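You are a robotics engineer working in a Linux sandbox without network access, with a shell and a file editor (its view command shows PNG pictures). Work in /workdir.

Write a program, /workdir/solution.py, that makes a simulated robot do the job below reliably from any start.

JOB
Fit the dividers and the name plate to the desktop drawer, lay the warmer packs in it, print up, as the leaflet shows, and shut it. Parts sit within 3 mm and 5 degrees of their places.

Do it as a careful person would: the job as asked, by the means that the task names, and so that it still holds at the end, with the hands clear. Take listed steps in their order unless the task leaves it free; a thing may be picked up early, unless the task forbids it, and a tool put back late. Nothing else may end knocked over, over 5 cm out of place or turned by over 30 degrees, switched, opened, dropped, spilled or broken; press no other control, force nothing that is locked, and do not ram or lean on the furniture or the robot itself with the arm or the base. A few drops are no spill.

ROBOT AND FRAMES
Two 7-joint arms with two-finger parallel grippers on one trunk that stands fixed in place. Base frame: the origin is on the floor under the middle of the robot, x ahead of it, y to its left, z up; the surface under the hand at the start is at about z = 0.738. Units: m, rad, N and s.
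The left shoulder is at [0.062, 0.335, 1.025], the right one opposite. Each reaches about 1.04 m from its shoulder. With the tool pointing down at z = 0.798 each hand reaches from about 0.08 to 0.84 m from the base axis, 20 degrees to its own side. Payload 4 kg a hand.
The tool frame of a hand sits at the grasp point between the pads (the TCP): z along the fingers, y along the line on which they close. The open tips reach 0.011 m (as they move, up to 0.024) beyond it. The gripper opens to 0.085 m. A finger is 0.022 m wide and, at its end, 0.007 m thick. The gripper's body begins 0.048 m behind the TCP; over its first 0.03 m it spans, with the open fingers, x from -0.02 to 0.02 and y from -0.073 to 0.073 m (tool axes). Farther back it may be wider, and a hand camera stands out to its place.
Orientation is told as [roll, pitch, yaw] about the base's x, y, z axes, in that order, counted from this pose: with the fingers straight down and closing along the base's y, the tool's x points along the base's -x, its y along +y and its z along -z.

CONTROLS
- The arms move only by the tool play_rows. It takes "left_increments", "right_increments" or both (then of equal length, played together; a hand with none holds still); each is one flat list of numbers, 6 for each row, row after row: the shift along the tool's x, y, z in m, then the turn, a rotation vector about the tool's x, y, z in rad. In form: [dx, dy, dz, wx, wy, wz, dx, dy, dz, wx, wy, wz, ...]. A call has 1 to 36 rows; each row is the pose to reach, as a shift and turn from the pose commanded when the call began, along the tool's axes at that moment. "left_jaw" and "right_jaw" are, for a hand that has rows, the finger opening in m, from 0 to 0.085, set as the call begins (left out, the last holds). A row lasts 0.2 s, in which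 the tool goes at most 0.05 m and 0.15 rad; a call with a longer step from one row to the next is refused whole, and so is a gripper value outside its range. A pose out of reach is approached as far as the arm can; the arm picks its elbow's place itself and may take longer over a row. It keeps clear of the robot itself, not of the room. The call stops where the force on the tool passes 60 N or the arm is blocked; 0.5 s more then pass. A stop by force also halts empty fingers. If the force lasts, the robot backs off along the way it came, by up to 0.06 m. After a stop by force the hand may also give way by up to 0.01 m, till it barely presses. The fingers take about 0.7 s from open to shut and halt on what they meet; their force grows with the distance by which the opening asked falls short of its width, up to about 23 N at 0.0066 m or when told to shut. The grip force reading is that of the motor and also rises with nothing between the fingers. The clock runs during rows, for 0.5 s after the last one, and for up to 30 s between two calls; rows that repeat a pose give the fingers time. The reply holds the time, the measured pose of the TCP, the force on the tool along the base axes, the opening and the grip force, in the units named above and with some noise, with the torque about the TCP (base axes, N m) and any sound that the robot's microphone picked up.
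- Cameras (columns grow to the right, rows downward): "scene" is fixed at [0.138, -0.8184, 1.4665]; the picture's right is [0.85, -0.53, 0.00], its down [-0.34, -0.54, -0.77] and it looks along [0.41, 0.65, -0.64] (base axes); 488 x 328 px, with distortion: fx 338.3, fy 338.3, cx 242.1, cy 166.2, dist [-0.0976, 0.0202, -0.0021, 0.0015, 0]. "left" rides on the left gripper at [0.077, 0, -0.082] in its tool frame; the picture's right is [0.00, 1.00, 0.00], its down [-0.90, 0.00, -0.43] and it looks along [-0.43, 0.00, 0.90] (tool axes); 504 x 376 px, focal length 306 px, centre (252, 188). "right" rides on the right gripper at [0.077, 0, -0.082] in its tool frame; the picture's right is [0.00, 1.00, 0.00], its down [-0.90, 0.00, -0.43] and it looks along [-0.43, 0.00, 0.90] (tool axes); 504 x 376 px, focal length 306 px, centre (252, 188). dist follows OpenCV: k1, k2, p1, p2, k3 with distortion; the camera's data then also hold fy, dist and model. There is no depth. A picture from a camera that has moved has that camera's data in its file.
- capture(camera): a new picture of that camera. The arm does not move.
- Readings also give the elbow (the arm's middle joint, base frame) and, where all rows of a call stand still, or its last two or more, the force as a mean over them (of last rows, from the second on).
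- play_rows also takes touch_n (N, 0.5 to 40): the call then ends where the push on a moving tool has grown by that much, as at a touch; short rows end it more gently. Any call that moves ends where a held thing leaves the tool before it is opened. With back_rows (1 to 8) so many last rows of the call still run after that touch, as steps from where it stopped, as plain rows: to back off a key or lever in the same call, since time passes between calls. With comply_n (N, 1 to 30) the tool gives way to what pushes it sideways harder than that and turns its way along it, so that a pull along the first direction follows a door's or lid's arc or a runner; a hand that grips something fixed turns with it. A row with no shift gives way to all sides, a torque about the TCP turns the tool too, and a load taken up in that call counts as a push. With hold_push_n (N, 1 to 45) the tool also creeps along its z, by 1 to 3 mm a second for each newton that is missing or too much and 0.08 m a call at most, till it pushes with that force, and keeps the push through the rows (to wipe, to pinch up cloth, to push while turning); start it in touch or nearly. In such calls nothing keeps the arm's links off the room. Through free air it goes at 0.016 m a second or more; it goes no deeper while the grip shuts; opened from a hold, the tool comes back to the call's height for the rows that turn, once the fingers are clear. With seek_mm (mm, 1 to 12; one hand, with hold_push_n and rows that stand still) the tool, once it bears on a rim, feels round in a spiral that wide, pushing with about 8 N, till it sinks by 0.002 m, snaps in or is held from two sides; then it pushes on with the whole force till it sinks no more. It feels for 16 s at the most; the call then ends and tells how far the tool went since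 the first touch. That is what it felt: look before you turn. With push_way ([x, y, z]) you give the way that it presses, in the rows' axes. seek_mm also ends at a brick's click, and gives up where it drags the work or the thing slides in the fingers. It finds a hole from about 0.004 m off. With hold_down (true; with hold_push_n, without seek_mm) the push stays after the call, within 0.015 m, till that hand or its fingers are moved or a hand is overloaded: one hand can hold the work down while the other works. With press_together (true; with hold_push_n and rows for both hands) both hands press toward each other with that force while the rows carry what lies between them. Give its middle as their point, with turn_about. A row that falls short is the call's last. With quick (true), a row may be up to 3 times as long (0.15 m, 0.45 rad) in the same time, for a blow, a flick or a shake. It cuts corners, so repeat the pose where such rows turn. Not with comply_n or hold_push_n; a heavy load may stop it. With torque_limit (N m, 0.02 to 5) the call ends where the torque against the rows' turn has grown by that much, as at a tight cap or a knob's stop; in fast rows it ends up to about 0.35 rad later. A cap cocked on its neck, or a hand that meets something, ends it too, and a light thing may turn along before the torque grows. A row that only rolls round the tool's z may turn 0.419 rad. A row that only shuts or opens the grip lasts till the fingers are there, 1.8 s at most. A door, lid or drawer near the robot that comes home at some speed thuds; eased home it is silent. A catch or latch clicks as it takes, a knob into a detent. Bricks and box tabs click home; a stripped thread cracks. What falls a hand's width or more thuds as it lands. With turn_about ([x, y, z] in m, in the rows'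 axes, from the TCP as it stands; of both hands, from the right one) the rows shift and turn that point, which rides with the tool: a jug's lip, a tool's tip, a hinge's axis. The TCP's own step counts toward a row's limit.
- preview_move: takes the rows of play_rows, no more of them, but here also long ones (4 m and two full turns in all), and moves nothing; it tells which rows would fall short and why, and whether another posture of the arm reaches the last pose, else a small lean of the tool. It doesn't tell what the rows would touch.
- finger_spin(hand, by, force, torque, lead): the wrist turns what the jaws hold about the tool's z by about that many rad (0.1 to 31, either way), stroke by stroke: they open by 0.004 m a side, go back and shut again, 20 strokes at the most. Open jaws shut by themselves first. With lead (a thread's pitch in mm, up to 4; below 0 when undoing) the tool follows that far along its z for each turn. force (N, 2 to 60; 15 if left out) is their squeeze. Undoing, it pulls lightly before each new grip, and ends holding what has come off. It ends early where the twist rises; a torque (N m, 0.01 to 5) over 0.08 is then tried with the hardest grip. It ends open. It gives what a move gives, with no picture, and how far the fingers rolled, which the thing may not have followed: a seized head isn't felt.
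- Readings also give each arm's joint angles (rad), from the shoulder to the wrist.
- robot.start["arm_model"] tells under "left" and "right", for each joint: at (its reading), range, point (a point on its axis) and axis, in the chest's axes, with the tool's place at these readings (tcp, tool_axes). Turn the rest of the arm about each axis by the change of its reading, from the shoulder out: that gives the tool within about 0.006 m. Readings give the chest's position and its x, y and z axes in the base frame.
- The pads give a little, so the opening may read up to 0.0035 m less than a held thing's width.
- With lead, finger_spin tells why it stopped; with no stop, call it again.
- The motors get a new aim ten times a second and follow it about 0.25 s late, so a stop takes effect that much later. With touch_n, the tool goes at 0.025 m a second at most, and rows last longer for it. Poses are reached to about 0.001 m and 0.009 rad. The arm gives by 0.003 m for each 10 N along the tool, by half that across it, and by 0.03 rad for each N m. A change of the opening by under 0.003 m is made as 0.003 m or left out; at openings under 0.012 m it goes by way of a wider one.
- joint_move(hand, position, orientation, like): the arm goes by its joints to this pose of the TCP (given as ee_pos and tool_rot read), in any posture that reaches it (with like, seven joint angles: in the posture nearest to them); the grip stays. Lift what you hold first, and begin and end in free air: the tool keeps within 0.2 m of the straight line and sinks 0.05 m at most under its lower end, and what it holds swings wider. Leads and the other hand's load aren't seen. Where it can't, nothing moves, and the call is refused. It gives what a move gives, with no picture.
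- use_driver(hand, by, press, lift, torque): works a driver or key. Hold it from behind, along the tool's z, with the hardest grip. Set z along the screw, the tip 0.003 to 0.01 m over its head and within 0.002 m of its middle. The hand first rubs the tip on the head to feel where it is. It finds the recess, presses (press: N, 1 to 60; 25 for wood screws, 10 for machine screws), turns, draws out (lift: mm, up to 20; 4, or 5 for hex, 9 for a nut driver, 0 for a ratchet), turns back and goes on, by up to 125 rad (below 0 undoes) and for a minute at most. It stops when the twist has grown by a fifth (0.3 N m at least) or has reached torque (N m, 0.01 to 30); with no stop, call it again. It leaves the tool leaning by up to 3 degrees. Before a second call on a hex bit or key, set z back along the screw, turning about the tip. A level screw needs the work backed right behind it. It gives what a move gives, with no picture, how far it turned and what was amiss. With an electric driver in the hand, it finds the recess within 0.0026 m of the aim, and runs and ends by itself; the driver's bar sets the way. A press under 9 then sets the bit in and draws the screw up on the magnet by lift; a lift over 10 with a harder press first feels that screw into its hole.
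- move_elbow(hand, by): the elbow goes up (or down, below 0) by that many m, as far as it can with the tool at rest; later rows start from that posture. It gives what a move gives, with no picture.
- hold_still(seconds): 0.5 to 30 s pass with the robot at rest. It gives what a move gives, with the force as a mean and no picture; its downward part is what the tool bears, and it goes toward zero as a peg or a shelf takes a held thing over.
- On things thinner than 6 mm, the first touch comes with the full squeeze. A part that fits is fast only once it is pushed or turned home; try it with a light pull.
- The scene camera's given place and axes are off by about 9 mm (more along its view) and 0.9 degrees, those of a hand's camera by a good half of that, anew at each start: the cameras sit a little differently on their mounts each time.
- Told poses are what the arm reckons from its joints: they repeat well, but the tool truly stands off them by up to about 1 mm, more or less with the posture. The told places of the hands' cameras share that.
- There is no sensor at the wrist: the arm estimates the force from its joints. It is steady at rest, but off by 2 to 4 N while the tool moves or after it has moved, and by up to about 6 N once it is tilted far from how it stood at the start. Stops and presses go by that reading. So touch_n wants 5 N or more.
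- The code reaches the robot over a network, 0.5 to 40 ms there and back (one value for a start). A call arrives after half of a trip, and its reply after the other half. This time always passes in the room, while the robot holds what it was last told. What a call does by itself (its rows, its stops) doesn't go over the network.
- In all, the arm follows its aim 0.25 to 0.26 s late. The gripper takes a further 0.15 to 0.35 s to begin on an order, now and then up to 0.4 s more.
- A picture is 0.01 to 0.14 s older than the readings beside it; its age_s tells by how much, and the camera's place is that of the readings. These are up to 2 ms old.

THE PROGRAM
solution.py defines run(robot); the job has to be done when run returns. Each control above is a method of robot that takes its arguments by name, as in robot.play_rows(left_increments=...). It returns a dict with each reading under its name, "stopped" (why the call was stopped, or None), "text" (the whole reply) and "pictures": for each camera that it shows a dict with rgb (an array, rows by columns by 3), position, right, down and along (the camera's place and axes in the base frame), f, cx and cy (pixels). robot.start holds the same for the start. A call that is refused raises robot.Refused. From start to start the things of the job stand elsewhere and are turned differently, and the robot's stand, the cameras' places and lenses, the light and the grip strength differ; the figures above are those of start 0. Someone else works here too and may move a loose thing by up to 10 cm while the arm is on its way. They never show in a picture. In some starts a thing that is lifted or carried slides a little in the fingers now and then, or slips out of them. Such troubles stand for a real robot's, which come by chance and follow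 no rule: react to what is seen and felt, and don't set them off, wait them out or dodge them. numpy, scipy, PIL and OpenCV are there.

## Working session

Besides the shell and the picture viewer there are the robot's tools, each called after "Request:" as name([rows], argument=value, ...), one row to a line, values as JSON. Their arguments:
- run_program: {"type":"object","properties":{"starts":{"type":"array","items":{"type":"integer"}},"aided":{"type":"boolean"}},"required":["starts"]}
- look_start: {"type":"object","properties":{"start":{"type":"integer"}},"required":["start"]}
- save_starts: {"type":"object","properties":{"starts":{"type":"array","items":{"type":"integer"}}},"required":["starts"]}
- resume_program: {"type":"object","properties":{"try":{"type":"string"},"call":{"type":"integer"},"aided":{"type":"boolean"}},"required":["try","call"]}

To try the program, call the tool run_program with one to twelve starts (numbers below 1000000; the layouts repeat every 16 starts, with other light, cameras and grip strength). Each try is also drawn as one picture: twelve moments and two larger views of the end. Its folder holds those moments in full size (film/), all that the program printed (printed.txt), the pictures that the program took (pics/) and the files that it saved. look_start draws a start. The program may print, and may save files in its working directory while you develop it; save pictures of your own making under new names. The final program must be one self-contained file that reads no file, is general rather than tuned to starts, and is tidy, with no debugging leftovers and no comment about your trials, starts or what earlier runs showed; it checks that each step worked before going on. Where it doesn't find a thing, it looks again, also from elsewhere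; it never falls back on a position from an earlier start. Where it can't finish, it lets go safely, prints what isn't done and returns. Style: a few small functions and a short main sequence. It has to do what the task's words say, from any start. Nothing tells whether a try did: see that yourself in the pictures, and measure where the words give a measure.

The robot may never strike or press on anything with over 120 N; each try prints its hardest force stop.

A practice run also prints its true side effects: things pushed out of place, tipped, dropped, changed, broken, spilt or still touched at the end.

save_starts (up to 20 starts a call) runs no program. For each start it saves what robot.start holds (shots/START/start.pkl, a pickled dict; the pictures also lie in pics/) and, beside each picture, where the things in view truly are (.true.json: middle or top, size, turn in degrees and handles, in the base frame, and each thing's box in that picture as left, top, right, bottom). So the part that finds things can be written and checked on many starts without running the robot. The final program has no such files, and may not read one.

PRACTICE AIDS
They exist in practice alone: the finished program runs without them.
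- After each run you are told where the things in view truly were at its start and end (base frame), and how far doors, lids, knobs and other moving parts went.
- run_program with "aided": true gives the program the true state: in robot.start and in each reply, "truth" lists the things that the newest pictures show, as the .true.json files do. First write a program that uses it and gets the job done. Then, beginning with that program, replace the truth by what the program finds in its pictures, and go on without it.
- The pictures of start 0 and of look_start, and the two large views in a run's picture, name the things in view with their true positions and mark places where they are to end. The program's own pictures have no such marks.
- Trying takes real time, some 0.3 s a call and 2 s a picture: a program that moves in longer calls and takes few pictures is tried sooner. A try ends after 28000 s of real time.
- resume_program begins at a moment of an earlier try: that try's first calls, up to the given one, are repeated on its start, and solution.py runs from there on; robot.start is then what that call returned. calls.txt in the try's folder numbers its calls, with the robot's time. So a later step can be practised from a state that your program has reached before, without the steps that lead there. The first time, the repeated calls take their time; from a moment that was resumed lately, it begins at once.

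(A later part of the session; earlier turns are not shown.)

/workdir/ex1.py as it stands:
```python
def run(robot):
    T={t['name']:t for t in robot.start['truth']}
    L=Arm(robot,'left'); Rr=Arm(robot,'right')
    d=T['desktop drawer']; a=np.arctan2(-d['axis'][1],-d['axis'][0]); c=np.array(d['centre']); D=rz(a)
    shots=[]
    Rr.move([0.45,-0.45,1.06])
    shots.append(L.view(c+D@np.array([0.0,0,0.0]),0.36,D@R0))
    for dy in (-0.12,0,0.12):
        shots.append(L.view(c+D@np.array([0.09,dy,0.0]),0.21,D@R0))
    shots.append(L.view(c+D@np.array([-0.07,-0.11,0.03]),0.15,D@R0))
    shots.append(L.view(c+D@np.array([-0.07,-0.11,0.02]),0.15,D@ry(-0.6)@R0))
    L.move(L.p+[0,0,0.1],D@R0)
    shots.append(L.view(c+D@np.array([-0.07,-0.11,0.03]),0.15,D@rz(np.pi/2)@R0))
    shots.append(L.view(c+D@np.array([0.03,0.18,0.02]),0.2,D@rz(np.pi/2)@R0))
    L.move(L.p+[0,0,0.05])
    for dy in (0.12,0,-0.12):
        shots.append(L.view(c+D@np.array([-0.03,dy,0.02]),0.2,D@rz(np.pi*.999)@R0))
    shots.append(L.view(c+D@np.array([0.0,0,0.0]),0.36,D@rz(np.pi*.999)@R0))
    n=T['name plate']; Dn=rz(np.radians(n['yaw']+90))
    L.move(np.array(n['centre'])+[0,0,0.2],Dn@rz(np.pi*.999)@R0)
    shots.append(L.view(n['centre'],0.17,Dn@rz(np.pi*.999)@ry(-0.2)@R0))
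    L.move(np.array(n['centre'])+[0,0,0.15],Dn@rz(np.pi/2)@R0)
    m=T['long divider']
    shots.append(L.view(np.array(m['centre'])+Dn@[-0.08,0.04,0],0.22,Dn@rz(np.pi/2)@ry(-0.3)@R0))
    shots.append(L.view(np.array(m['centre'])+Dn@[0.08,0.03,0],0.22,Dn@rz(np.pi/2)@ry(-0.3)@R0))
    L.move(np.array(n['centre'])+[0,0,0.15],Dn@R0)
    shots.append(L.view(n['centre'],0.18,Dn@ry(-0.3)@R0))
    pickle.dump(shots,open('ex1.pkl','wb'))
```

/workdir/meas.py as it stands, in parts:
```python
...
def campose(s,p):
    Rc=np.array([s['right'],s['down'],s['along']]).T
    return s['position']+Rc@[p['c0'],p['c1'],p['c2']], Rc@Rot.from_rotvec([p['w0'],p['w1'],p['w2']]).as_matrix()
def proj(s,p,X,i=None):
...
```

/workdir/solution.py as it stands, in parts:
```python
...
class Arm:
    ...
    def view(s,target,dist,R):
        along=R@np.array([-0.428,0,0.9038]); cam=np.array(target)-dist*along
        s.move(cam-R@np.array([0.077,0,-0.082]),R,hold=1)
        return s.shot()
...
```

```bash
cd /workdir && python3 -c "
import pickle,numpy as np,glob
np.set_printoptions(suppress=True,linewidth=200)
for t,c,m,q,pm in pickle.load(open(sorted(glob.glob('runs/*/ex3.pkl'))[-1],'rb')): print(t,*('%g'%v for v in c[[0,4,5]]),'|',*('%.1f'%v for v in m))
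"
```

```text
still 0 0 0 | -0.1 0.1 -0.4 -2.0 -3.0 3.0
still 0 0 0 | -0.1 0.1 -0.4 -2.0 -3.0 3.0
still 0 0 0 | -0.1 0.1 -0.3 -2.0 -3.0 3.0
x 0.25 0 0 | -0.1 0.1 -0.3 -2.0 -3.0 3.0
x 0.5 0 0 | -0.1 0.1 -0.4 -2.0 -3.0 3.0
x 0.75 0 0 | 0.9 0.0 -0.4 -2.0 -3.0 3.0
x 1 0 0 | 0.9 -0.1 -0.3 -2.0 -3.0 3.0
x 1.25 0 0 | 0.9 -0.1 -0.4 -2.0 -3.0 3.0
x 1.5 0 0 | 0.9 -0.1 -0.4 -2.0 -3.0 3.0
x 1.75 0 0 | 2.0 -0.2 -0.4 -2.0 -3.0 3.0
x 2 0 0 | 2.0 -0.2 -0.3 -2.0 -3.0 3.0
x 2.25 0 0 | 2.0 -0.2 -0.4 -2.0 -3.0 3.0
x 2.5 0 0 | 2.0 -0.2 -0.4 -2.0 -3.0 3.0
x 2.25 0 0 | 2.0 -0.2 -0.4 -2.0 -3.0 3.0
x 2 0 0 | 2.0 -0.2 -0.4 -2.0 -3.0 3.0
x 1.75 0 0 | 2.0 -0.2 -0.4 -2.0 -3.0 3.0
x 1.5 0 0 | 2.0 -0.2 -0.4 -2.0 -3.0 3.0
x 1.25 0 0 | 0.9 -0.1 -0.4 -2.0 -3.0 3.0
x 1 0 0 | 0.9 -0.1 -0.4 -2.0 -3.0 3.0
x 0.75 0 0 | 0.9 -0.1 -0.4 -2.0 -3.0 3.0
x 0.5 0 0 | -0.2 -0.1 -0.4 -2.0 -3.0 3.0
x 0.25 0 0 | -0.2 -0.1 -0.5 -2.0 -3.0 3.0
x 0 0 0 | -0.2 -0.1 -0.4 -2.0 -3.0 3.0
wz 0 0 2 | -0.2 -0.1 -0.4 -2.0 -3.0 3.0
wz 0 0 4 | -0.2 -0.1 -0.4 -2.0 -3.0 3.0
wz 0 0 6 | -0.2 -0.1 -0.4 -2.0 -3.0 3.0
wz 0 0 8 | -0.2 -0.1 -0.4 -2.0 -3.0 3.0
wz 0 0 10 | -0.2 -0.1 -0.4 -2.0 -3.0 3.0
wz 0 0 12 | -0.2 -0.1 -0.4 -2.0 -4.0 14.0
wz 0 0 14 | -0.1 -0.1 -0.4 -2.0 -4.0 12.0
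wz 0 0 16 | -0.2 -0.1 -0.4 -2.0 -4.0 12.0
wz 0 0 18 | -0.2 -0.1 -0.4 -2.0 -4.0 12.0
wz 0 0 20 | -0.1 -0.0 -0.5 -2.0 -4.0 21.0
wz 0 0 18 | -0.1 -0.1 -0.4 -2.0 -4.0 21.0
wz 0 0 16 | -0.0 0.0 -0.4 -1.0 -4.0 14.0
wz 0 0 14 | -0.1 -0.0 -0.4 -2.0 -4.0 12.0
wz 0 0 12 | -0.1 -0.0 -0.4 -2.0 -4.0 12.0
wz 0 0 10 | -0.1 -0.0 -0.4 -2.0 -4.0 12.0
wz 0 0 8 | -0.1 -0.0 -0.4 -2.0 -4.0 12.0
wz 0 0 6 | -0.1 -0.0 -0.4 -2.0 -4.0 3.0
wz 0 0 4 | -0.1 -0.0 -0.4 -2.0 -4.0 3.0
wz 0 0 2 | -0.1 -0.0 -0.4 -2.0 -4.0 3.0
wz 0 0 0 | -0.1 -0.0 -0.4 -2.0 -4.0 3.0
wy 0 2 0 | -0.1 -0.0 -0.4 -2.0 -4.0 3.0
wy 0 4 0 | -0.2 -0.1 -0.5 -2.0 5.0 -5.0
wy 0 6 0 | -0.2 -0.0 -0.5 -2.0 5.0 -5.0
wy 0 8 0 | -0.2 -0.0 -0.4 -2.0 5.0 -5.0
wy 0 10 0 | -0.2 -0.0 -0.5 -2.0 5.0 -5.0
wy 0 12 0 | -0.5 -0.2 -0.3 -1.0 14.0 -5.0
wy 0 14 0 | -0.3 -0.1 -0.6 -1.0 14.0 -5.0
back 0 0 0 | -0.4 0.1 -0.0 -2.0 -3.0 2.0
back 0 0 0 | -0.6 0.2 -0.3 -2.0 -3.0 2.0
back 0 0 0 | -0.6 0.3 -0.5 -0.0 -3.0 -0.0
back 0 0 0 | -0.2 -0.5 0.4 1.0 -2.0 -2.0
backx 0 0 0 | -0.2 0.5 0.6 2.0 -2.0 2.0
backx 0.25 0 2 | 0.4 -0.3 0.0 3.0 -2.0 2.0
backx 0.5 0 4 | 0.2 -0.2 -0.2 5.0 -2.0 6.0
backx 0.75 0 6 | 0.3 0.0 0.5 3.0 -3.0 4.0
backx 1 0 8 | 0.4 -0.0 0.3 3.0 -3.0 11.0
backx 1.25 0 10 | 1.1 0.1 0.2 2.0 -5.0 11.0
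backz 0 0 0 | -0.9 0.3 -0.2 2.0 -5.0 2.0
backz 0 0 0 | 0.0 -0.1 -0.2 2.0 -5.0 2.0
backz 0 0 0 | -0.1 -0.3 -0.1 3.0 -4.0 2.0
backz 0 0 0 | 0.1 -0.4 -0.2 3.0 -4.0 2.0
touch 0 0 0 | -0.1 -0.1 0.3 2.0 -5.0 2.0
touch 0 0 0 | -0.3 0.1 0.1 2.0 -5.0 2.0
touch 0 0 0 | -0.2 -0.0 -0.1 2.0 -5.0 2.0
touch 0 0 0 | -0.2 -0.2 -0.1 3.0 -4.0 2.0
```

```bash
cd /workdir && mkdir -p src && cat > src/a_geometry.py <<'EOF'
"""Fits the dividers and the name plate to the desktop drawer, fills it with the warmer packs and shuts it.

The order is the leaflet's: long divider, short dividers, foot packs (back row), hand packs (front row),
name plate, shut. Things are measured by fitting models of their edges to the hand cameras' pictures.
Poses are 4 x 4 matrices in the base frame; lengths are in m, angles in rad.
"""
import itertools

import cv2
import numpy as np
from scipy.spatial.transform import Rotation

PI = np.pi


class Trouble(Exception):
    """A step could not be done."""


# ---------------------------------------------------------------- poses

def shift(x=0.0, y=0.0, z=0.0):
    pose = np.eye(4)
    pose[:3, 3] = x, y, z
    return pose


def turn(x=0.0, y=0.0, z=0.0):
    pose = np.eye(4)
    pose[:3, :3] = Rotation.from_rotvec([x, y, z]).as_matrix()
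    return pose


def from_six(six):
    return shift(*six[:3]) @ turn(*six[3:])


def to_six(pose):
    return np.r_[pose[:3, 3], Rotation.from_matrix(pose[:3, :3]).as_rotvec()]


def between(a, b):
    """Pose b in the axes of pose a."""
    return np.linalg.solve(a, b)


def apply(pose, points):
    return np.asarray(points) @ pose[:3, :3].T + pose[:3, 3]


def heading(pose):
    return np.arctan2(pose[1, 0], pose[0, 0])


def wrap(angle):
    return (angle + PI) % (2 * PI) - PI


def level(pose):
    return shift(*pose[:3, 3]) @ turn(z=heading(pose))


def at_height(pose, z):
    return shift(z=z - pose[2, 3]) @ pose


def span(reach, step):
    return np.arange(-round(reach / step), round(reach / step) + 1) * step


def pose_grid(pose, xs=(0,), ys=(0,), zs=(0,), angles=(0,), axis="z"):
    """All combinations of shifts along the pose's own axes and turns about one of them."""
    shifts = np.stack(np.meshgrid(xs, ys, zs), -1).reshape(-1, 3)
    grid = np.repeat([turn(**{axis: a}) for a in angles], len(shifts), 0)
    grid[:, :3, 3] = np.tile(shifts, (len(angles), 1))
    return pose @ grid


# ---------------------------------------------------------------- shapes

def box(x0, x1, y0, y1, z0, z1):
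    return np.sort([[x0, y0, z0], [x1, y1, z1]], axis=0)


def box_edges(groups, step):
    """Points and directions along the real edges of a body made of boxes; each group is of one material."""
    boxes = np.array([b for group in groups for b in group])
    material = np.array([i + 1 for i, group in enumerate(groups) for _ in group])
    points, directions = [], []
    for (low, high), axis, corner in itertools.product(boxes, range(3), ((0, 0), (0, 1), (1, 0), (1, 1))):
        count = max(1, round((high[axis] - low[axis]) / step))
        across = [k for k in range(3) if k != axis]
        share = np.zeros((count, 3))
        share[:, axis], share[:, across] = (np.arange(count) + 0.5) / count, corner
        line = low + share * (high - low)
        around = []
        for side in ((1, 1), (1, -1), (-1, -1), (-1, 1)):
            probe = (line + 2e-5 * np.array(side) @ np.eye(3)[across])[:, None]
            around.append((((probe > boxes[:, 0]) & (probe < boxes[:, 1])).all(2) * material).max(1))
        a, b, c, d = around
        real = ~((a == b) & (c == d) | (a == d) & (b == c)) & (np.min(around, 0) == 0)
        points += list(line[real])
        directions += [np.eye(3)[axis]] * real.sum()
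    return np.array(points), np.array(directions)


class Shape:
    """Solid boxes, which hide what is behind them, and points on the edges that show in a picture."""

    def __init__(self, *groups, step=0.003, edges=None):
        self.boxes = np.array([b for group in groups for b in group])
        self.half = self.boxes[:, 1].max(0)
        self.step = step
        self.points, self.directions = box_edges(groups, step) if edges is None else edges


class Thing:
    def __init__(self, name, shape, pose):
        self.name, self.shape, self.pose = name, shape, pose


NO_EDGES = (np.zeros((0, 3)), np.zeros((0, 3)))

# The drawer's frame: origin in the middle of its floor, x toward its back, z up.
INNER_X, INNER_Y, WALL, WALL_TOP = 0.095, 0.180, 0.007, 0.0345
FRONT_X, FRONT_TOP, GUIDE_TOP = -0.114, 0.052, 0.031
GUIDES_Y = (-0.09, 0.0, 0.09)
HOLDER_Y, HOLDER_FLOOR, HOLDER_TOP = -0.120, 0.007, 0.030
HANDLE_X, HANDLE_Z = -0.138, 0.018
TABLE_Z, TRAVEL, CASE_X, CASE_TOP = -0.018, 0.200, 0.098, 0.0545


def drawer_shape():
    x, y = INNER_X, INNER_Y
    body, guides = [box(-x, x, -y, y, -0.005, 0)], []
    holder = [box(-0.1205, FRONT_X, HOLDER_Y - 0.034, HOLDER_Y + 0.034, 0.004, HOLDER_FLOOR)]
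    for s in (1, -1):
        body += [box(-x - WALL, x + WALL, s * y, s * (y + WALL), -0.005, WALL_TOP),
                 box(s * x, s * (x + WALL), -y, y, -0.005, WALL_TOP)]
        for near, far in ((0.0026, 0.0056), (-0.0026, -0.0056)):
            guides += [box(near, far, s * y, s * (y - 0.0045), 0, GUIDE_TOP)]
            guides += [box(s * x, s * (x - 0.0045), g + near, g + far, 0, GUIDE_TOP) for g in GUIDES_Y]
        holder += [box(-0.1205, -0.1187, HOLDER_Y + s * 0.034, HOLDER_Y + s * 0.0265, 0.004, HOLDER_TOP),
                   box(-0.1187, FRONT_X, HOLDER_Y + s * 0.034, HOLDER_Y + s * 0.031, 0.004, HOLDER_TOP)]
    return Shape(body, [box(FRONT_X, -x - WALL, -0.1975, 0.1975, -0.0115, FRONT_TOP)], guides, holder)


def divider_boxes(length, slots, side):
    """A divider about its middle, with slots of half its height in its upper (1) or lower (-1) side."""
    cuts = [-length / 2] + [s + d for s in slots for d in (-0.0026, 0.0026)] + [length / 2]
    return [box(-length / 2, length / 2, -0.002, 0.002, 0, -side * 0.016)] + [
        box(a, b, -0.002, 0.002, 0, side * 0.016) for a, b in zip(cuts[::2], cuts[1::2])]


def tray_boxes():
    """A tray about the middle of its foot."""
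    x, y, rim = 0.1925, 0.09, 0.005
    return [box(-x, x, -y, y, 0, TRAY_FLOOR)] + [b for s in (1, -1) for b in (
        box(-x, x, s * y, s * (y - rim), 0, 0.01), box(s * x, s * (x - rim), -y, y, 0, 0.01))]


TRAY_FLOOR = 0.006
DRAWER = drawer_shape()
CASE = Shape([box(0, 0.215, -0.2, 0.2, CASE_TOP - 0.0095, CASE_TOP)]
             + [box(0, 0.215, s * 0.2, s * 0.1905, TABLE_Z, CASE_TOP) for s in (1, -1)])
LONG = Shape(divider_boxes(0.359, GUIDES_Y, 1), step=0.002)
SHORT = Shape(divider_boxes(0.189, [0.0], -1), step=0.002)
PLATE = Shape([box(-0.03, 0.03, -0.0015, 0.0015, -0.018, 0.018)], step=0.001)
TRAY = Shape(tray_boxes())

# The stands of the divider tray, in the tray's frame.
STANDS = [("long divider", LONG, shift(0, -0.06, 0.022))] + [
    ("short divider", SHORT, shift(-0.08, y, 0.022)) for y in (-0.025, 0.01, 0.045)] + [
    ("name plate", PLATE, shift(0.07, 0.03, 0.024) @ turn(z=PI / 2))]
FULL_TRAY = Shape(tray_boxes(), [np.sort(apply(pose, b), 0) for _, shape, pose in STANDS for b in shape.boxes])


def tip_reach(opening):
    """How far the fingertips reach beyond the TCP."""
    return np.sqrt(0.0571 ** 2 - (opening / 2 - 0.0053) ** 2) - 0.0327


def hand_shape(opening):
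    inner, tip = opening / 2, tip_reach(opening)
    fingers = [b for s in (1, -1) for b in (
        box(-0.014, 0.014, s * (inner - 0.002), s * (inner + 0.016), tip - 0.04, tip + 0.003),
        box(-0.022, 0.022, s * (inner - 0.002), s * 0.075, -0.07, tip - 0.034))]
    return Shape(fingers + [box(-0.04, 0.04, -0.06, 0.06, -0.3, -0.05)], edges=NO_EDGES)


EOF
cat > src/b_vision.py <<'EOF'
# ---------------------------------------------------------------- seeing

BINS = 12                                       # directions that edges are sorted into
ON_TABLE = (0.01, 0.01, 0.005, 0, 0, 0.05)      # how far a fit may shift and turn a thing, by its own axes
SLIDING = (0.005, 0.005, 0.0003, 0, 0, 0.02)
IN_STAND = (0.01, 0.004, 0.0005, 0.05, 0, 0.04)
IN_HAND = (0.005, 0.0005, 0.005, 0.01, 0.05, 0.005)
LOOSE_MOUNT = (0.006,) * 3 + (0.012,) * 3


class View:
    """A picture of a hand's camera. The arm holds the correction to the camera's told place."""

    def __init__(self, picture, arm, hands):
        self.arm, self.hands = arm, hands
        self.told = shift(*picture["position"])
        self.told[:3, :3] = Rotation.from_matrix(
            np.array([picture["right"], picture["down"], picture["along"]]).T).as_matrix()
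        self.focal, self.centre = picture["f"], np.array([picture["cx"], picture["cy"]]) - 0.5
        rgb = np.asarray(picture["rgb"], np.float32)
        self.rgb = cv2.GaussianBlur(rgb * np.float32(140 / np.percentile(rgb, 80)), (0, 0), 0.6)
        self.size = np.array(rgb.shape[1::-1])

    @property
    def pose(self):
        return self.told @ self.arm.mount

    def pixels(self, seen):
        """Pixels of points that are given in the camera's axes."""
        return seen[..., :2] / np.maximum(seen[..., 2:], 1e-3) * self.focal + self.centre

    def project(self, points):
        return self.pixels(apply(np.linalg.inv(self.pose), points))

    def on_plane(self, pixels, z):
        """Where the rays through these pixels meet the level plane at height z."""
        rays = np.c_[(np.atleast_2d(pixels) - self.centre) / self.focal, np.ones(len(np.atleast_2d(pixels)))]
        rays, eye = rays @ self.pose[:3, :3].T, self.pose[:3, 3]
        return eye + rays * (z - eye[2]) / np.minimum(rays[:, 2:], -1e-3)

    def frames(self, pixels, margin=6):
        return ((pixels > margin) & (pixels < self.size - 1 - margin)).all(-1)

    def shows(self, points, things):
        """Which points lie in the picture and behind none of the things or hands."""
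        shown = self.frames(self.project(points))
        for thing in list(things) + self.hands:
            back = np.linalg.inv(thing.pose)
            start = apply(back, points[shown])[:, None]
            ray = apply(back, self.pose[:3, 3]) - start + 1e-12
            a = (thing.shape.boxes[:, 0] + 1e-5 - start) / ray
            b = (thing.shape.boxes[:, 1] - 1e-5 - start) / ray
            enter, leave = np.minimum(a, b).max(2), np.maximum(a, b).min(2)
            shown[shown] = ~((leave > np.maximum(enter, 0)) & (enter < 1)).any(1)
        return shown

    def sample(self, pixels):
        grid = pixels.reshape(len(pixels), -1, 2).astype(np.float32)
        colours = cv2.remap(self.rgb, grid, None, cv2.INTER_CUBIC, borderMode=cv2.BORDER_REPLICATE)
        return colours.reshape(pixels.shape[:-1] + (3,))

    def edge_maps(self, slack):
        """For each direction, how surely (0 to 1) such an edge runs within slack pixels of each pixel."""
        smooth = cv2.GaussianBlur(np.log(np.maximum(self.rgb, 0) + 30), (0, 0), 0.8)
        gx, gy = (cv2.Sobel(smooth, cv2.CV_32F, *order) / 8 for order in ((1, 0), (0, 1)))
        xx, yy, xy = (cv2.GaussianBlur(p.sum(2), (0, 0), 0.7) for p in (gx * gx, gy * gy, gx * gy))
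        strength = np.hypot(xx - yy, 2 * xy)
        strength = strength / (strength + 0.02 ** 2)
        across = np.arctan2(2 * xy, xx - yy) / 2
        disc = cv2.getStructuringElement(cv2.MORPH_ELLIPSE, (2 * slack + 1,) * 2)
        return np.array([cv2.GaussianBlur(cv2.dilate(strength * np.sin(across - k * PI / BINS) ** 16, disc),
                                          (0, 0), 0.3 + slack / 2) for k in range(BINS)])


def outline(view, thing, others):
    """The thing's edge points that show in the view: their numbers, pixels and directions there."""
    points = apply(thing.pose, thing.shape.points)
    index = np.flatnonzero(view.shows(points, [thing, *others]))
    pixels = view.project(points[index])
    run = view.project(points[index] + thing.shape.step * thing.shape.directions[index] @ thing.pose[:3, :3].T)
    return index, pixels, run - pixels


def match_edges(view, thing, others, reach):
    """Looks across the thing's edges for edges in the picture, within reach pixels.

    Gives the model's points, the pixels found, the normals there and weights (0 where none was found).
    """
    index, pixels, run = outline(view, thing, others)
    length = np.linalg.norm(run, axis=1, keepdims=True) + 1e-9
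    along = run / length
    normal = along[:, ::-1] * [1, -1]
    aside = abs(normal @ pixels.T - (normal * pixels).sum(1, keepdims=True))
    ahead = abs(along @ pixels.T - (along * pixels).sum(1, keepdims=True))
    alone = ~((aside > 0.7) & (aside < 2.2) & (ahead < 0.6 * length) & (abs(along @ along.T) > 0.9)).any(1)
    index, pixels, along, normal = index[alone], pixels[alone], along[alone], normal[alone]
    if not len(index):
        return np.zeros((0, 3)), pixels, normal, np.zeros(0)
    offsets = span(reach + 1.5, 0.5)
    grid = (pixels[:, None, None] + offsets[:, None, None] * normal[:, None, None]
            + span(2, 1)[:, None] * along[:, None, None])
    profile = view.sample(grid).mean(2)
    slope = np.linalg.norm(profile[:, 4:] - profile[:, :-4], axis=2)
    before, here, after, offsets = slope[:, :-2], slope[:, 1:-1], slope[:, 2:], offsets[3:-3]
    merit = ((here >= before) & (here > after)) * np.minimum(here, 40) * np.exp(-0.5 * (offsets / reach) ** 2)
    best = np.arange(len(index)), merit.argmax(1)
    found = merit[best] > 5
    fine = 0.25 * (before - after)[best] / np.minimum((before - 2 * here + after)[best], -1e-6)
    offset = np.where(found, offsets[best[1]] + fine, 0)
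    return thing.shape.points[index], pixels + offset[:, None] * normal, normal, found * np.minimum(here[best] / 20, 1)


def edge_equations(view, pose, points, found, normal):
    """The misfit in pixels, and how it changes with the thing's pose and with the camera's mount."""
    relative = between(view.pose, pose)
    seen = apply(relative, points)
    pull = view.focal / seen[:, 2:] * np.c_[normal, -(normal * seen[:, :2]).sum(1) / seen[:, 2]]
    own = pull @ relative[:3, :3]
    return (((view.pixels(seen) - found) * normal).sum(1),
            np.c_[own, np.cross(points, own), -pull, -np.cross(seen, pull)])


def fit(thing, views, freedom, others=(), reaches=(4, 2.5, 1.5), calibrate=None):
    """Moves the thing till its edges lie on the pictures'; with calibrate, that arm's camera mount too.

    Gives the share of the thing's edges in view that were found.
    """
    scale = np.r_[freedom, LOOSE_MOUNT if calibrate else np.zeros(6)]
    moved = np.zeros(12)
    for reach in reaches:
        matches = [match_edges(view, thing, others, reach) for view in views]
        weight = np.concatenate([m[3] for m in matches])
        if len(weight) < 12:
            return 0.0
        for tolerance in np.geomspace(reach, reach / 4, 5):
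            parts = [edge_equations(view, thing.pose, *m[:3]) for view, m in zip(views, matches)]
            misfit, slopes = np.concatenate([p[0] for p in parts]), np.vstack([p[1] for p in parts]) * scale
            weighted = slopes.T * (weight ** 2 / (1 + (misfit / tolerance) ** 2))
            step = -np.linalg.solve(weighted @ slopes + np.eye(12), weighted @ misfit + moved)
            moved += step
            thing.pose = thing.pose @ from_six((step * scale)[:6])
            if calibrate:
                calibrate.mount = calibrate.mount @ from_six((step * scale)[6:])
    return float(np.mean((weight > 0) & (abs(misfit) < 1)))


def scan(thing, view, poses, slack, others=(), count=160):
    """For each of many poses, how well (0 to 1) the thing's edges would lie on edges of the picture."""
    maps = view.edge_maps(slack)
    index = outline(view, thing, others)[0]
    if not len(index):
        return np.zeros(len(poses))
    index = index[np.unique(np.linspace(0, len(index) - 1, count).astype(int))]
    points = thing.shape.points[index]
    ends = np.c_[np.r_[points, points + 0.002 * thing.shape.directions[index]], np.ones(2 * len(index))]
    scores = []
    for chunk in np.array_split(np.linalg.inv(view.pose) @ poses, 1 + len(poses) // 2000):
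        pixels, ahead = np.split(view.pixels((chunk[:, :3] @ ends.T).transpose(0, 2, 1)), 2, axis=1)
        run = ahead - pixels
        direction = np.rint(np.arctan2(run[..., 1], run[..., 0]) * BINS / PI).astype(int) % BINS
        column, row = np.clip(np.rint(pixels), 0, view.size - 1).astype(int).transpose(2, 0, 1)
        scores.append(np.where(view.frames(pixels, 0), maps[direction, row, column], 0.25).mean(1))
    return np.concatenate(scores)


def search(thing, views, poses, slack, freedom, others=(), tries=4):
    """Puts the thing at the best of the poses, refined. Gives the share of its edges that were found."""
    scores = sum(scan(thing, view, poses, slack, others) for view in views)
    corners = poses @ np.r_[thing.shape.half, 1], poses @ np.r_[-thing.shape.half, 1]
    results = []
    while len(results) < tries and scores.max() > 0:
        best = scores.argmax()
        thing.pose = poses[best]
        share = fit(thing, views, freedom, others, (slack + 2, 2.5, 1.5))
        merit = sum(scan(thing, view, thing.pose[None], 0, others, 1000)[0] for view in views) / len(views)
        results.append((share + merit, share, thing.pose))
        scores[np.max([np.linalg.norm(c - c[best], axis=1) for c in corners], 0) < 0.004 * slack] = 0
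    if not results:
        return 0.0
    _, share, thing.pose = max(results, key=lambda result: result[0])
    return share


EOF
cat > src/c_arm.py <<'EOF'
# ---------------------------------------------------------------- moving

DOWN = turn(y=PI)                               # the tool with its fingers down, at yaw 0
CAMERA_TILT = 0.4425
CAMERA = shift(0.077, 0, -0.082) @ turn(y=-CAMERA_TILT) @ turn(z=PI / 2)
WIDE = 0.085
WRIST, ARM_LENGTH = 0.31, 0.715                 # from the TCP to the wrist; the most asked from shoulder to wrist


def yaw_and_lean(tool):
    """Splits a tool's orientation into a turn about the vertical (0 to 2 pi) and a lean."""
    axis = np.cross([0, 0, -1], tool[:3, 2])
    size = np.linalg.norm(axis)
    lean = axis / (size + 1e-12) * np.arctan2(size, -tool[2, 2])
    return heading(turn(*-lean) @ tool @ DOWN) % (2 * PI), lean


def path(start, end, speed, spin=None):
    """Rows from start to end that ease in and out. The yaw never passes 0, near which the wrist's range ends."""
    (yaw, lean), (last_yaw, last_lean) = yaw_and_lean(start), yaw_and_lean(end)
    spin = last_yaw - yaw if spin is None else spin
    way = end[:3, 3] - start[:3, 3]
    rows = max(np.linalg.norm(way) / (0.2 * speed), (abs(spin) + np.linalg.norm(last_lean - lean)) / 0.14)
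    count = int(np.ceil(rows)) + (2 if rows > 0.3 else 0)
    steps = np.minimum(np.minimum(np.arange(count), np.arange(count)[::-1]) + 1, 3) if count else np.ones(1)
    return [shift(*(start[:3, 3] + s * way)) @ turn(*(lean + s * (last_lean - lean))) @ turn(z=yaw + s * spin) @ DOWN
            for s in np.cumsum(steps) / steps.sum()]


class Arm:
    """One arm with its camera. It keeps the pose last commanded (aim), from which rows are counted."""

    def __init__(self, robot, side, readings):
        self.robot, self.side, self.readings = robot, side, readings
        self.mount = np.eye(4)
        self.aim = self.pose
        self.load = None
        model = robot.start["arm_model"][side]
        self.shoulder = np.add(robot.start["chest position"], model["point"][1])
        self.wrist_sign = np.sign(np.dot(model["axis"][6], model["tool_axes"][2]))

    def read(self, name, side=None):
        return np.array(self.readings[f"{side or self.side}_{name}"], float)

    def pose_of(self, side):
        roll, pitch, yaw = self.read("tool_rot", side)
        return shift(*self.read("ee_pos", side)) @ turn(z=yaw) @ turn(y=pitch) @ turn(x=roll) @ DOWN

    @property
    def pose(self):
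        return self.pose_of(self.side)

    def reaches(self, tool):
        return np.linalg.norm(apply(tool, [0, 0, -WRIST]) - self.shoulder) < ARM_LENGTH

    def play(self, poses, jaw=None, **options):
        """Plays the poses as rows. Tells whether all of them were played."""
        for first in range(0, len(poses), 36):
            chunk = poses[first:first + 36]
            order = {f"{self.side}_increments": [float(v) for p in chunk for v in to_six(between(self.aim, p))]}
            if jaw is not None:
                order[f"{self.side}_jaw"] = float(np.clip(jaw, 0, WIDE))
            reply = self.robot.play_rows(**order, **options)
            self.readings.update(reply)
            if reply["stopped"] or "out of reach" in reply["text"]:
                self.aim = self.pose
                return False
            self.aim = chunk[-1]
        return True

    def slide(self, target, speed=0.05, **options):
        """A straight move that may touch something."""
        return self.play(path(self.aim, target, speed), **options)

    def move(self, target, speed=0.22, jaw=None):
        """A straight move through free air, checked against the measured pose."""
        for _ in range(4):
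            self.play(path(self.aim, target, speed) + [target], jaw)
            miss = to_six(between(target, self.pose))
            if np.linalg.norm(miss[:3]) < 0.0015 and np.linalg.norm(miss[3:]) < 0.013:
                self.aim = self.aim @ from_six(0.3 * to_six(between(self.aim, self.pose)))
                return
            self.aim = self.pose
        raise Trouble(f"the {self.side} hand does not get to {np.round(target[:3, 3], 3)}")

    def rise(self, z, **options):
        if self.aim[2, 3] < z - 0.002:
            self.move(at_height(self.aim, z), **options)

    def travel(self, target, clear, **options):
        """Goes to the target without coming lower on the way across than the height clear."""
        self.rise(clear)
        self.move(at_height(target, max(clear, target[2, 3])), **options)
        if target[2, 3] < clear:
            self.move(target, **options)

    def grip(self, opening):
        """Sets the fingers, waits for them and gives their opening."""
        self.play([self.aim] * 3, opening)
        return float(self.read("opening"))

    def unwind(self):
        """Turns the hand till its camera is on the far side, which is the middle of the wrist's range."""
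        spin = PI - yaw_and_lean(self.aim)[0]
        spin = min((spin, spin - 2 * PI, spin + 2 * PI),
                   key=lambda s: abs(self.read("joint angles")[6] - self.wrist_sign * s))
        self.play(path(self.aim, shift(*self.aim[:3, 3]) @ turn(z=PI) @ DOWN, 0.2, spin))

    def viewpoint(self, point, distance, yaw=PI, slant=0.0):
        """The tool pose whose camera looks at the point, slanted toward yaw; less slanted if out of reach."""
        for angle in np.arange(slant, -0.7, -0.05):
            tool = (shift(*point) @ turn(z=yaw) @ turn(y=-angle) @ DOWN @ turn(z=PI / 2) @ shift(z=-distance)
                    @ np.linalg.inv(CAMERA))
            if self.reaches(tool):
                break
        return tool

    def look(self):
        picture = self.robot.capture(camera=self.side)["pictures"][self.side]
        hands = [Thing("hand", hand_shape(float(self.read("opening", side))), self.pose_of(side))
                 for side in ("left", "right")]
        return View(picture, self, hands)


EOF
cat > src/dev.py <<'EOF'

# ---- development wrapper
import pickle as _pk, time as _tm, traceback as _tb, sys as _sys
class _Rec:
    def __init__(s, robot):
        s._r = robot; s.start = robot.start; s.Refused = robot.Refused; s.log = [('start', {}, dict(robot.start), '')]
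    def __getattr__(s, n):
        f = getattr(s._r, n)
        def call(**kw):
            r = f(**kw)
            s.log.append((n, kw, dict(r), '>'.join(x.name for x in _tb.extract_stack()[:-1] if x.filename == _sys._getframe().f_code.co_filename)))
            return r
        return call
_run = run
def run(robot):
    global _REC
    _REC = _Rec(robot)
    try: _run(_REC)
    finally: _pk.dump(_REC.log, open('log.pkl', 'wb'))
EOF
cat > ex4.py <<'EOF'
def run(robot):
    rd=dict(robot.start); L=Arm(robot,'left',rd); R=Arm(robot,'right',rd)
    L.move(shift(0.47,0.2,1.1)@turn(z=0.3)@DOWN) if False else None
    L.unwind(); R.unwind()
    R.move(R.viewpoint((0.62,-0.33,0.75),0.45)); R.look()
    L.move(L.viewpoint((0.6,0.35,0.75),0.45)); L.look()
    R.move(R.viewpoint((0.62,-0.42,0.75),0.35))
    L.move(L.viewpoint((0.55,0.03,0.75),0.45)); L.look()
    T={}
    for e in robot.log:
        for t in e[2]['truth']: T[t['name']]=t
    d=T['desktop drawer']; a=np.arctan2(-d['axis'][1],-d['axis'][0]); D=shift(*d['centre'])@turn(z=a)@shift(0.035,0,-0.01)
    def tour(A):
        for pt,dist,yaw,sl in [((-0.02,0,0.02),0.30,PI,-0.4),((-0.02,0,0.02),0.28,PI,CAMERA_TILT),((-0.01,0.1,0.02),0.22,PI/2,CAMERA_TILT),((-0.01,-0.1,0.02),0.22,1.5*PI,CAMERA_TILT)]:
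            A.move(A.viewpoint(apply(D,pt),dist,a+yaw,sl)); A.look()
    tour(L)
    l=T['long divider']; L.move(L.viewpoint(np.add(l['centre'],[0,0.05,0]),0.3,PI+np.radians(l['yaw']),0.1)); L.look()
    L.move(L.viewpoint((0.55,0.48,0.75),0.35))
    tour(R)
    w=T['warmer tray']; W=shift(*w['centre'])@turn(z=np.radians(w['yaw']+90))
    for x in (-0.09,0.09):
        R.move(R.viewpoint(apply(W,(x,0,0.02)),0.22,PI+heading(W),0)); R.look()
EOF
cat src/a_geometry.py src/b_vision.py src/c_arm.py ex4.py src/dev.py > solution.py; python3 -c "
import time;t=time.time()
import solution as s; print(time.time()-t,len(s.DRAWER.points),len(s.LONG.points)); print((s.DOWN@s.CAMERA).round(3))"
```

```text
0.4434623718261719 3256 904
[[-0.     0.904  0.428 -0.077]
 [ 1.     0.     0.     0.   ]
 [-0.     0.428 -0.904  0.082]
 [ 0.     0.     0.     1.   ]]
```

Request:
run_program(starts=[0,8,15,9], aided=true)

```text
start 0: the program crashed; ended at 35 s after 19 calls; force stops 0; side effects: none; picture: runs/008_start0/film.png
truly, at the start (base frame, m): long divider middle [0.632, 0.156, 0.76], turned -13.0 degrees; short divider middle [0.562, 0.209, 0.76], turned -13.0 degrees; short divider middle [0.57, 0.243, 0.76], turned -13.0 degrees; short divider middle [0.578, 0.277, 0.76], turned -13.0 degrees; name plate middle [0.721, 0.228, 0.762], turned -103.0 degrees; foot warmer pack middle [0.4, -0.358, 0.754], turned -101.0 degrees; foot warmer pack middle [0.469, -0.465, 0.754], turned -102.0 degrees; foot warmer pack middle [0.559, -0.486, 0.754], turned 79.0 degrees; foot warmer pack middle [0.669, -0.422, 0.754], turned -100.0 degrees; hand warmer pack middle [0.38, -0.443, 0.754], turned -108.0 degrees; hand warmer pack middle [0.49, -0.379, 0.754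], turned 74.0 degrees; hand warmer pack middle [0.579, -0.401, 0.754], turned -107.0 degrees; hand warmer pack middle [0.648, -0.508, 0.754], turned -106.0 degrees; warmer tray middle [0.524, -0.433, 0.743], turned -104.0 degrees; desktop drawer middle [0.512, -0.102, 0.766], slid to 0.1948 (shut 0.0, open 0.2); divider tray middle [0.646, 0.215, 0.747], turned -103.0 degrees
truly, at the end (base frame, m): long divider middle [0.632, 0.156, 0.76], turned -13.0 degrees; short divider middle [0.562, 0.209, 0.76], turned -13.0 degrees; short divider middle [0.57, 0.243, 0.76], turned -13.0 degrees; short divider middle [0.578, 0.277, 0.76], turned -13.0 degrees; name plate middle [0.721, 0.228, 0.762], turned -103.0 degrees; foot warmer pack middle [0.4, -0.358, 0.754], turned -101.0 degrees; foot warmer pack middle [0.469, -0.465, 0.754], turned -102.0 degrees; foot warmer pack middle [0.559, -0.486, 0.754], turned 79.0 degrees; foot warmer pack middle [0.669, -0.422, 0.754], turned -100.0 degrees; hand warmer pack middle [0.38, -0.443, 0.754], turned -108.0 degrees; hand warmer pack middle [0.49, -0.379, 0.754], turned 74.0 degrees; hand warmer pack middle [0.579, -0.401, 0.754], turned -107.0 degrees; hand warmer pack middle [0.648, -0.508, 0.754], turned -106.0 degrees; desktop drawer middle [0.512, -0.102, 0.766], slid to 0.1948 (shut 0.0, open 0.2); desktop drawer unit middle [0.744, -0.149, 0.774], turned -101.0 degrees; warmer tray middle [0.524, -0.433, 0.743], turned -104.0 degrees
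truly, parts that move: desktop drawer slides from 0 (shut) to 200 (open) mm: 194.8 at the start, 194.8 to 194.8 on the way, 194.8 at the end
Traceback (most recent call last):
  File "solution.py", line 537, in run
    try: _run(_REC)
         ~~~~^^^^^^
  File "solution.py", line 513, in run
    tour(L)
    ~~~~^^^
  File "solution.py", line 512, in tour
    A.move(A.viewpoint(apply(D,pt),dist,a+yaw,sl)); A.look()
    ~~~~~~^^^^^^^^^^^^^^^^^^^^^^^^^^^^^^^^^^^^^^^^
  File "solution.py", line 457, in move
    raise Trouble(f"the {self.side} hand does not get to {np.round(target[:3, 3], 3)}")
<run_path>.Trouble: the left hand does not get to [ 0.497 -0.299  0.844]

start 8: the program crashed; ended at 54 s after 28 calls; force stops 0; side effects: none; picture: runs/008_start8/film.png
truly, at the start (base frame, m): long divider middle [0.576, 0.434, 0.753], turned 10.0 degrees; short divider middle [0.491, 0.454, 0.753], turned 10.0 degrees; short divider middle [0.485, 0.488, 0.753], turned 10.0 degrees; short divider middle [0.479, 0.523, 0.753], turned 10.0 degrees; name plate middle [0.629, 0.535, 0.755], turned -80.0 degrees; foot warmer pack middle [0.531, -0.14, 0.747], turned -76.0 degrees; foot warmer pack middle [0.637, -0.209, 0.747], turned -77.0 degrees; foot warmer pack middle [0.728, -0.192, 0.747], turned 104.0 degrees; foot warmer pack middle [0.802, -0.089, 0.747], turned -75.0 degrees; hand warmer pack middle [0.547, -0.226, 0.747], turned -83.0 degrees; hand warmer pack middle [0.621, -0.123, 0.747], turned 99.0 degrees; hand warmer pack middle [0.712, -0.106, 0.747], turned -82.0 degrees; hand warmer pack middle [0.818, -0.175, 0.747], turned -81.0 degrees; desktop drawer middle [0.543, 0.153, 0.758], slid to 0.1805 (shut 0.0, open 0.2);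 divider tray middle [0.566, 0.493, 0.74], turned -80.0 degrees; warmer tray middle [0.674, -0.157, 0.736], turned -79.0 degrees
truly, at the end (base frame, m): long divider middle [0.576, 0.434, 0.753], turned 10.0 degrees; short divider middle [0.491, 0.454, 0.753], turned 10.0 degrees; short divider middle [0.485, 0.488, 0.753], turned 10.0 degrees; short divider middle [0.479, 0.523, 0.753], turned 10.0 degrees; name plate middle [0.629, 0.535, 0.755], turned -80.0 degrees; foot warmer pack middle [0.531, -0.14, 0.747], turned -76.0 degrees; foot warmer pack middle [0.637, -0.209, 0.747], turned -77.0 degrees; foot warmer pack middle [0.728, -0.192, 0.747], turned 104.0 degrees; foot warmer pack middle [0.802, -0.089, 0.747], turned -75.0 degrees; hand warmer pack middle [0.547, -0.226, 0.747], turned -83.0 degrees; hand warmer pack middle [0.621, -0.123, 0.747], turned 99.0 degrees; hand warmer pack middle [0.712, -0.106, 0.747], turned -82.0 degrees; hand warmer pack middle [0.818, -0.175, 0.747], turned -81.0 degrees; desktop drawer middle [0.543, 0.153, 0.758], slid to 0.1805 (shut 0.0, open 0.2); desktop drawer unit middle [0.76, 0.198, 0.767], turned -78.0 degrees; divider tray middle [0.566, 0.493, 0.74], turned -80.0 degrees
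truly, parts that move: desktop drawer slides from 0 (shut) to 200 (open) mm: 180.5 at the start, 180.5 to 180.5 on the way, 180.5 at the end
Traceback (most recent call last):
  File "solution.py", line 537, in run
    try: _run(_REC)
         ~~~~^^^^^^
  File "solution.py", line 516, in run
    tour(R)
    ~~~~^^^
  File "solution.py", line 512, in tour
    A.move(A.viewpoint(apply(D,pt),dist,a+yaw,sl)); A.look()
    ~~~~~~^^^^^^^^^^^^^^^^^^^^^^^^^^^^^^^^^^^^^^^^
  File "solution.py", line 457, in move
    raise Trouble(f"the {self.side} hand does not get to {np.round(target[:3, 3], 3)}")
<run_path>.Trouble: the right hand does not get to [0.528 0.35  0.836]

start 15: the program crashed; ended at 53 s after 28 calls; force stops 0; side effects: none; picture: runs/008_start15/film.png
truly, at the start (base frame, m): long divider middle [0.718, 0.28, 0.765], turned -15.0 degrees; short divider middle [0.65, 0.335, 0.765], turned -15.0 degrees; short divider middle [0.659, 0.369, 0.765], turned -15.0 degrees; short divider middle [0.669, 0.402, 0.765], turned -15.0 degrees; name plate middle [0.809, 0.348, 0.767], turned -105.0 degrees; foot warmer pack middle [0.436, -0.201, 0.759], turned -102.0 degrees; foot warmer pack middle [0.501, -0.31, 0.759], turned -103.0 degrees; foot warmer pack middle [0.59, -0.334, 0.759], turned 78.0 degrees; foot warmer pack middle [0.702, -0.274, 0.759], turned -101.0 degrees; hand warmer pack middle [0.412, -0.286, 0.759], turned -109.0 degrees; hand warmer pack middle [0.524, -0.225, 0.759], turned 73.0 degrees; hand warmer pack middle [0.613, -0.249, 0.759], turned -108.0 degrees; hand warmer pack middle [0.679, -0.359, 0.759], turned -107.0 degrees; warmer tray middle [0.557, -0.28, 0.748], turned -105.0 degrees; desktop drawer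 middle [0.563, 0.05, 0.771], slid to 0.1889 (shut 0.0, open 0.2); divider tray middle [0.734, 0.338, 0.752], turned -105.0 degrees
truly, at the end (base frame, m): long divider middle [0.718, 0.28, 0.765], turned -15.0 degrees; short divider middle [0.65, 0.335, 0.765], turned -15.0 degrees; short divider middle [0.659, 0.369, 0.765], turned -15.0 degrees; short divider middle [0.669, 0.402, 0.765], turned -15.0 degrees; name plate middle [0.809, 0.348, 0.767], turned -105.0 degrees; foot warmer pack middle [0.436, -0.201, 0.759], turned -102.0 degrees; foot warmer pack middle [0.501, -0.31, 0.759], turned -103.0 degrees; foot warmer pack middle [0.59, -0.334, 0.759], turned 78.0 degrees; foot warmer pack middle [0.702, -0.274, 0.759], turned -101.0 degrees; hand warmer pack middle [0.412, -0.286, 0.759], turned -109.0 degrees; hand warmer pack middle [0.524, -0.225, 0.759], turned 73.0 degrees; desktop drawer middle [0.563, 0.05, 0.771], slid to 0.1889 (shut 0.0, open 0.2); desktop drawer unit middle [0.787, -0.004, 0.779], turned -104.0 degrees; divider tray middle [0.734, 0.338, 0.752], turned -105.0 degrees; warmer tray middle [0.557, -0.28, 0.748], turned -105.0 degrees
truly, parts that move: desktop drawer slides from 0 (shut) to 200 (open) mm: 188.9 at the start, 188.9 to 188.9 on the way, 188.9 at the end
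Traceback (most recent call last):
  File "solution.py", line 537, in run
    try: _run(_REC)
         ~~~~^^^^^^
  File "solution.py", line 516, in run
    tour(R)
    ~~~~^^^
  File "solution.py", line 512, in tour
    A.move(A.viewpoint(apply(D,pt),dist,a+yaw,sl)); A.look()
    ~~~~~~^^^^^^^^^^^^^^^^^^^^^^^^^^^^^^^^^^^^^^^^
  File "solution.py", line 457, in move
    raise Trouble(f"the {self.side} hand does not get to {np.round(target[:3, 3], 3)}")
<run_path>.Trouble: the right hand does not get to [0.634 0.235 0.849]

start 9: the program ran to its end; ended at 65 s after 32 calls; force stops 0; side effects: none; picture: runs/008_start9/film.png
truly, at the start (base frame, m): long divider middle [0.678, 0.258, 0.754], turned -8.0 degrees; short divider middle [0.603, 0.303, 0.754], turned -8.0 degrees; short divider middle [0.608, 0.338, 0.754], turned -8.0 degrees; short divider middle [0.612, 0.373, 0.754], turned -8.0 degrees; name plate middle [0.759, 0.338, 0.756], turned -98.0 degrees; foot warmer pack middle [0.414, -0.236, 0.748], turned -98.0 degrees; foot warmer pack middle [0.487, -0.34, 0.748], turned -99.0 degrees; foot warmer pack middle [0.577, -0.358, 0.748], turned 82.0 degrees; foot warmer pack middle [0.789, -0.298, 0.742], turned 167.0 degrees; hand warmer pack middle [0.397, -0.322, 0.748], turned -105.0 degrees; hand warmer pack middle [0.504, -0.254, 0.748], turned 77.0 degrees; hand warmer pack middle [0.594, -0.272, 0.748], turned -104.0 degrees; hand warmer pack middle [0.794, -0.436, 0.742], turned 6.0 degrees; desktop drawer middle [0.522, 0.02, 0.76], slid to 0.1908 (shut 0.0, open 0.2); warmer tray middle [0.541, -0.306, 0.737], turned -101.0 degrees
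truly, at the end (base frame, m): long divider middle [0.678, 0.258, 0.754], turned -8.0 degrees; short divider middle [0.603, 0.303, 0.754], turned -8.0 degrees; short divider middle [0.608, 0.338, 0.754], turned -8.0 degrees; short divider middle [0.612, 0.373, 0.754], turned -8.0 degrees; name plate middle [0.759, 0.338, 0.756], turned -98.0 degrees; foot warmer pack middle [0.487, -0.34, 0.748], turned -99.0 degrees; foot warmer pack middle [0.577, -0.358, 0.748], turned 82.0 degrees; foot warmer pack middle [0.789, -0.298, 0.742], turned 167.0 degrees; hand warmer pack middle [0.397, -0.322, 0.748], turned -105.0 degrees; hand warmer pack middle [0.504, -0.254, 0.748], turned 77.0 degrees; hand warmer pack middle [0.594, -0.272, 0.748], turned -104.0 degrees; hand warmer pack middle [0.794, -0.436, 0.742], turned 6.0 degrees; warmer tray middle [0.541, -0.306, 0.737], turned -101.0 degrees; divider tray middle [0.686, 0.317, 0.741], turned -98.0 degrees; desktop drawer unit middle [0.751, -0.02, 0.768], turned -100.0 degrees; desktop drawer middle [0.522, 0.02, 0.76], slid to 0.1908 (shut 0.0, open 0.2)
truly, parts that move: desktop drawer slides from 0 (shut) to 200 (open) mm: 190.8 at the start, 190.8 to 190.8 on the way, 190.8 at the end
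```

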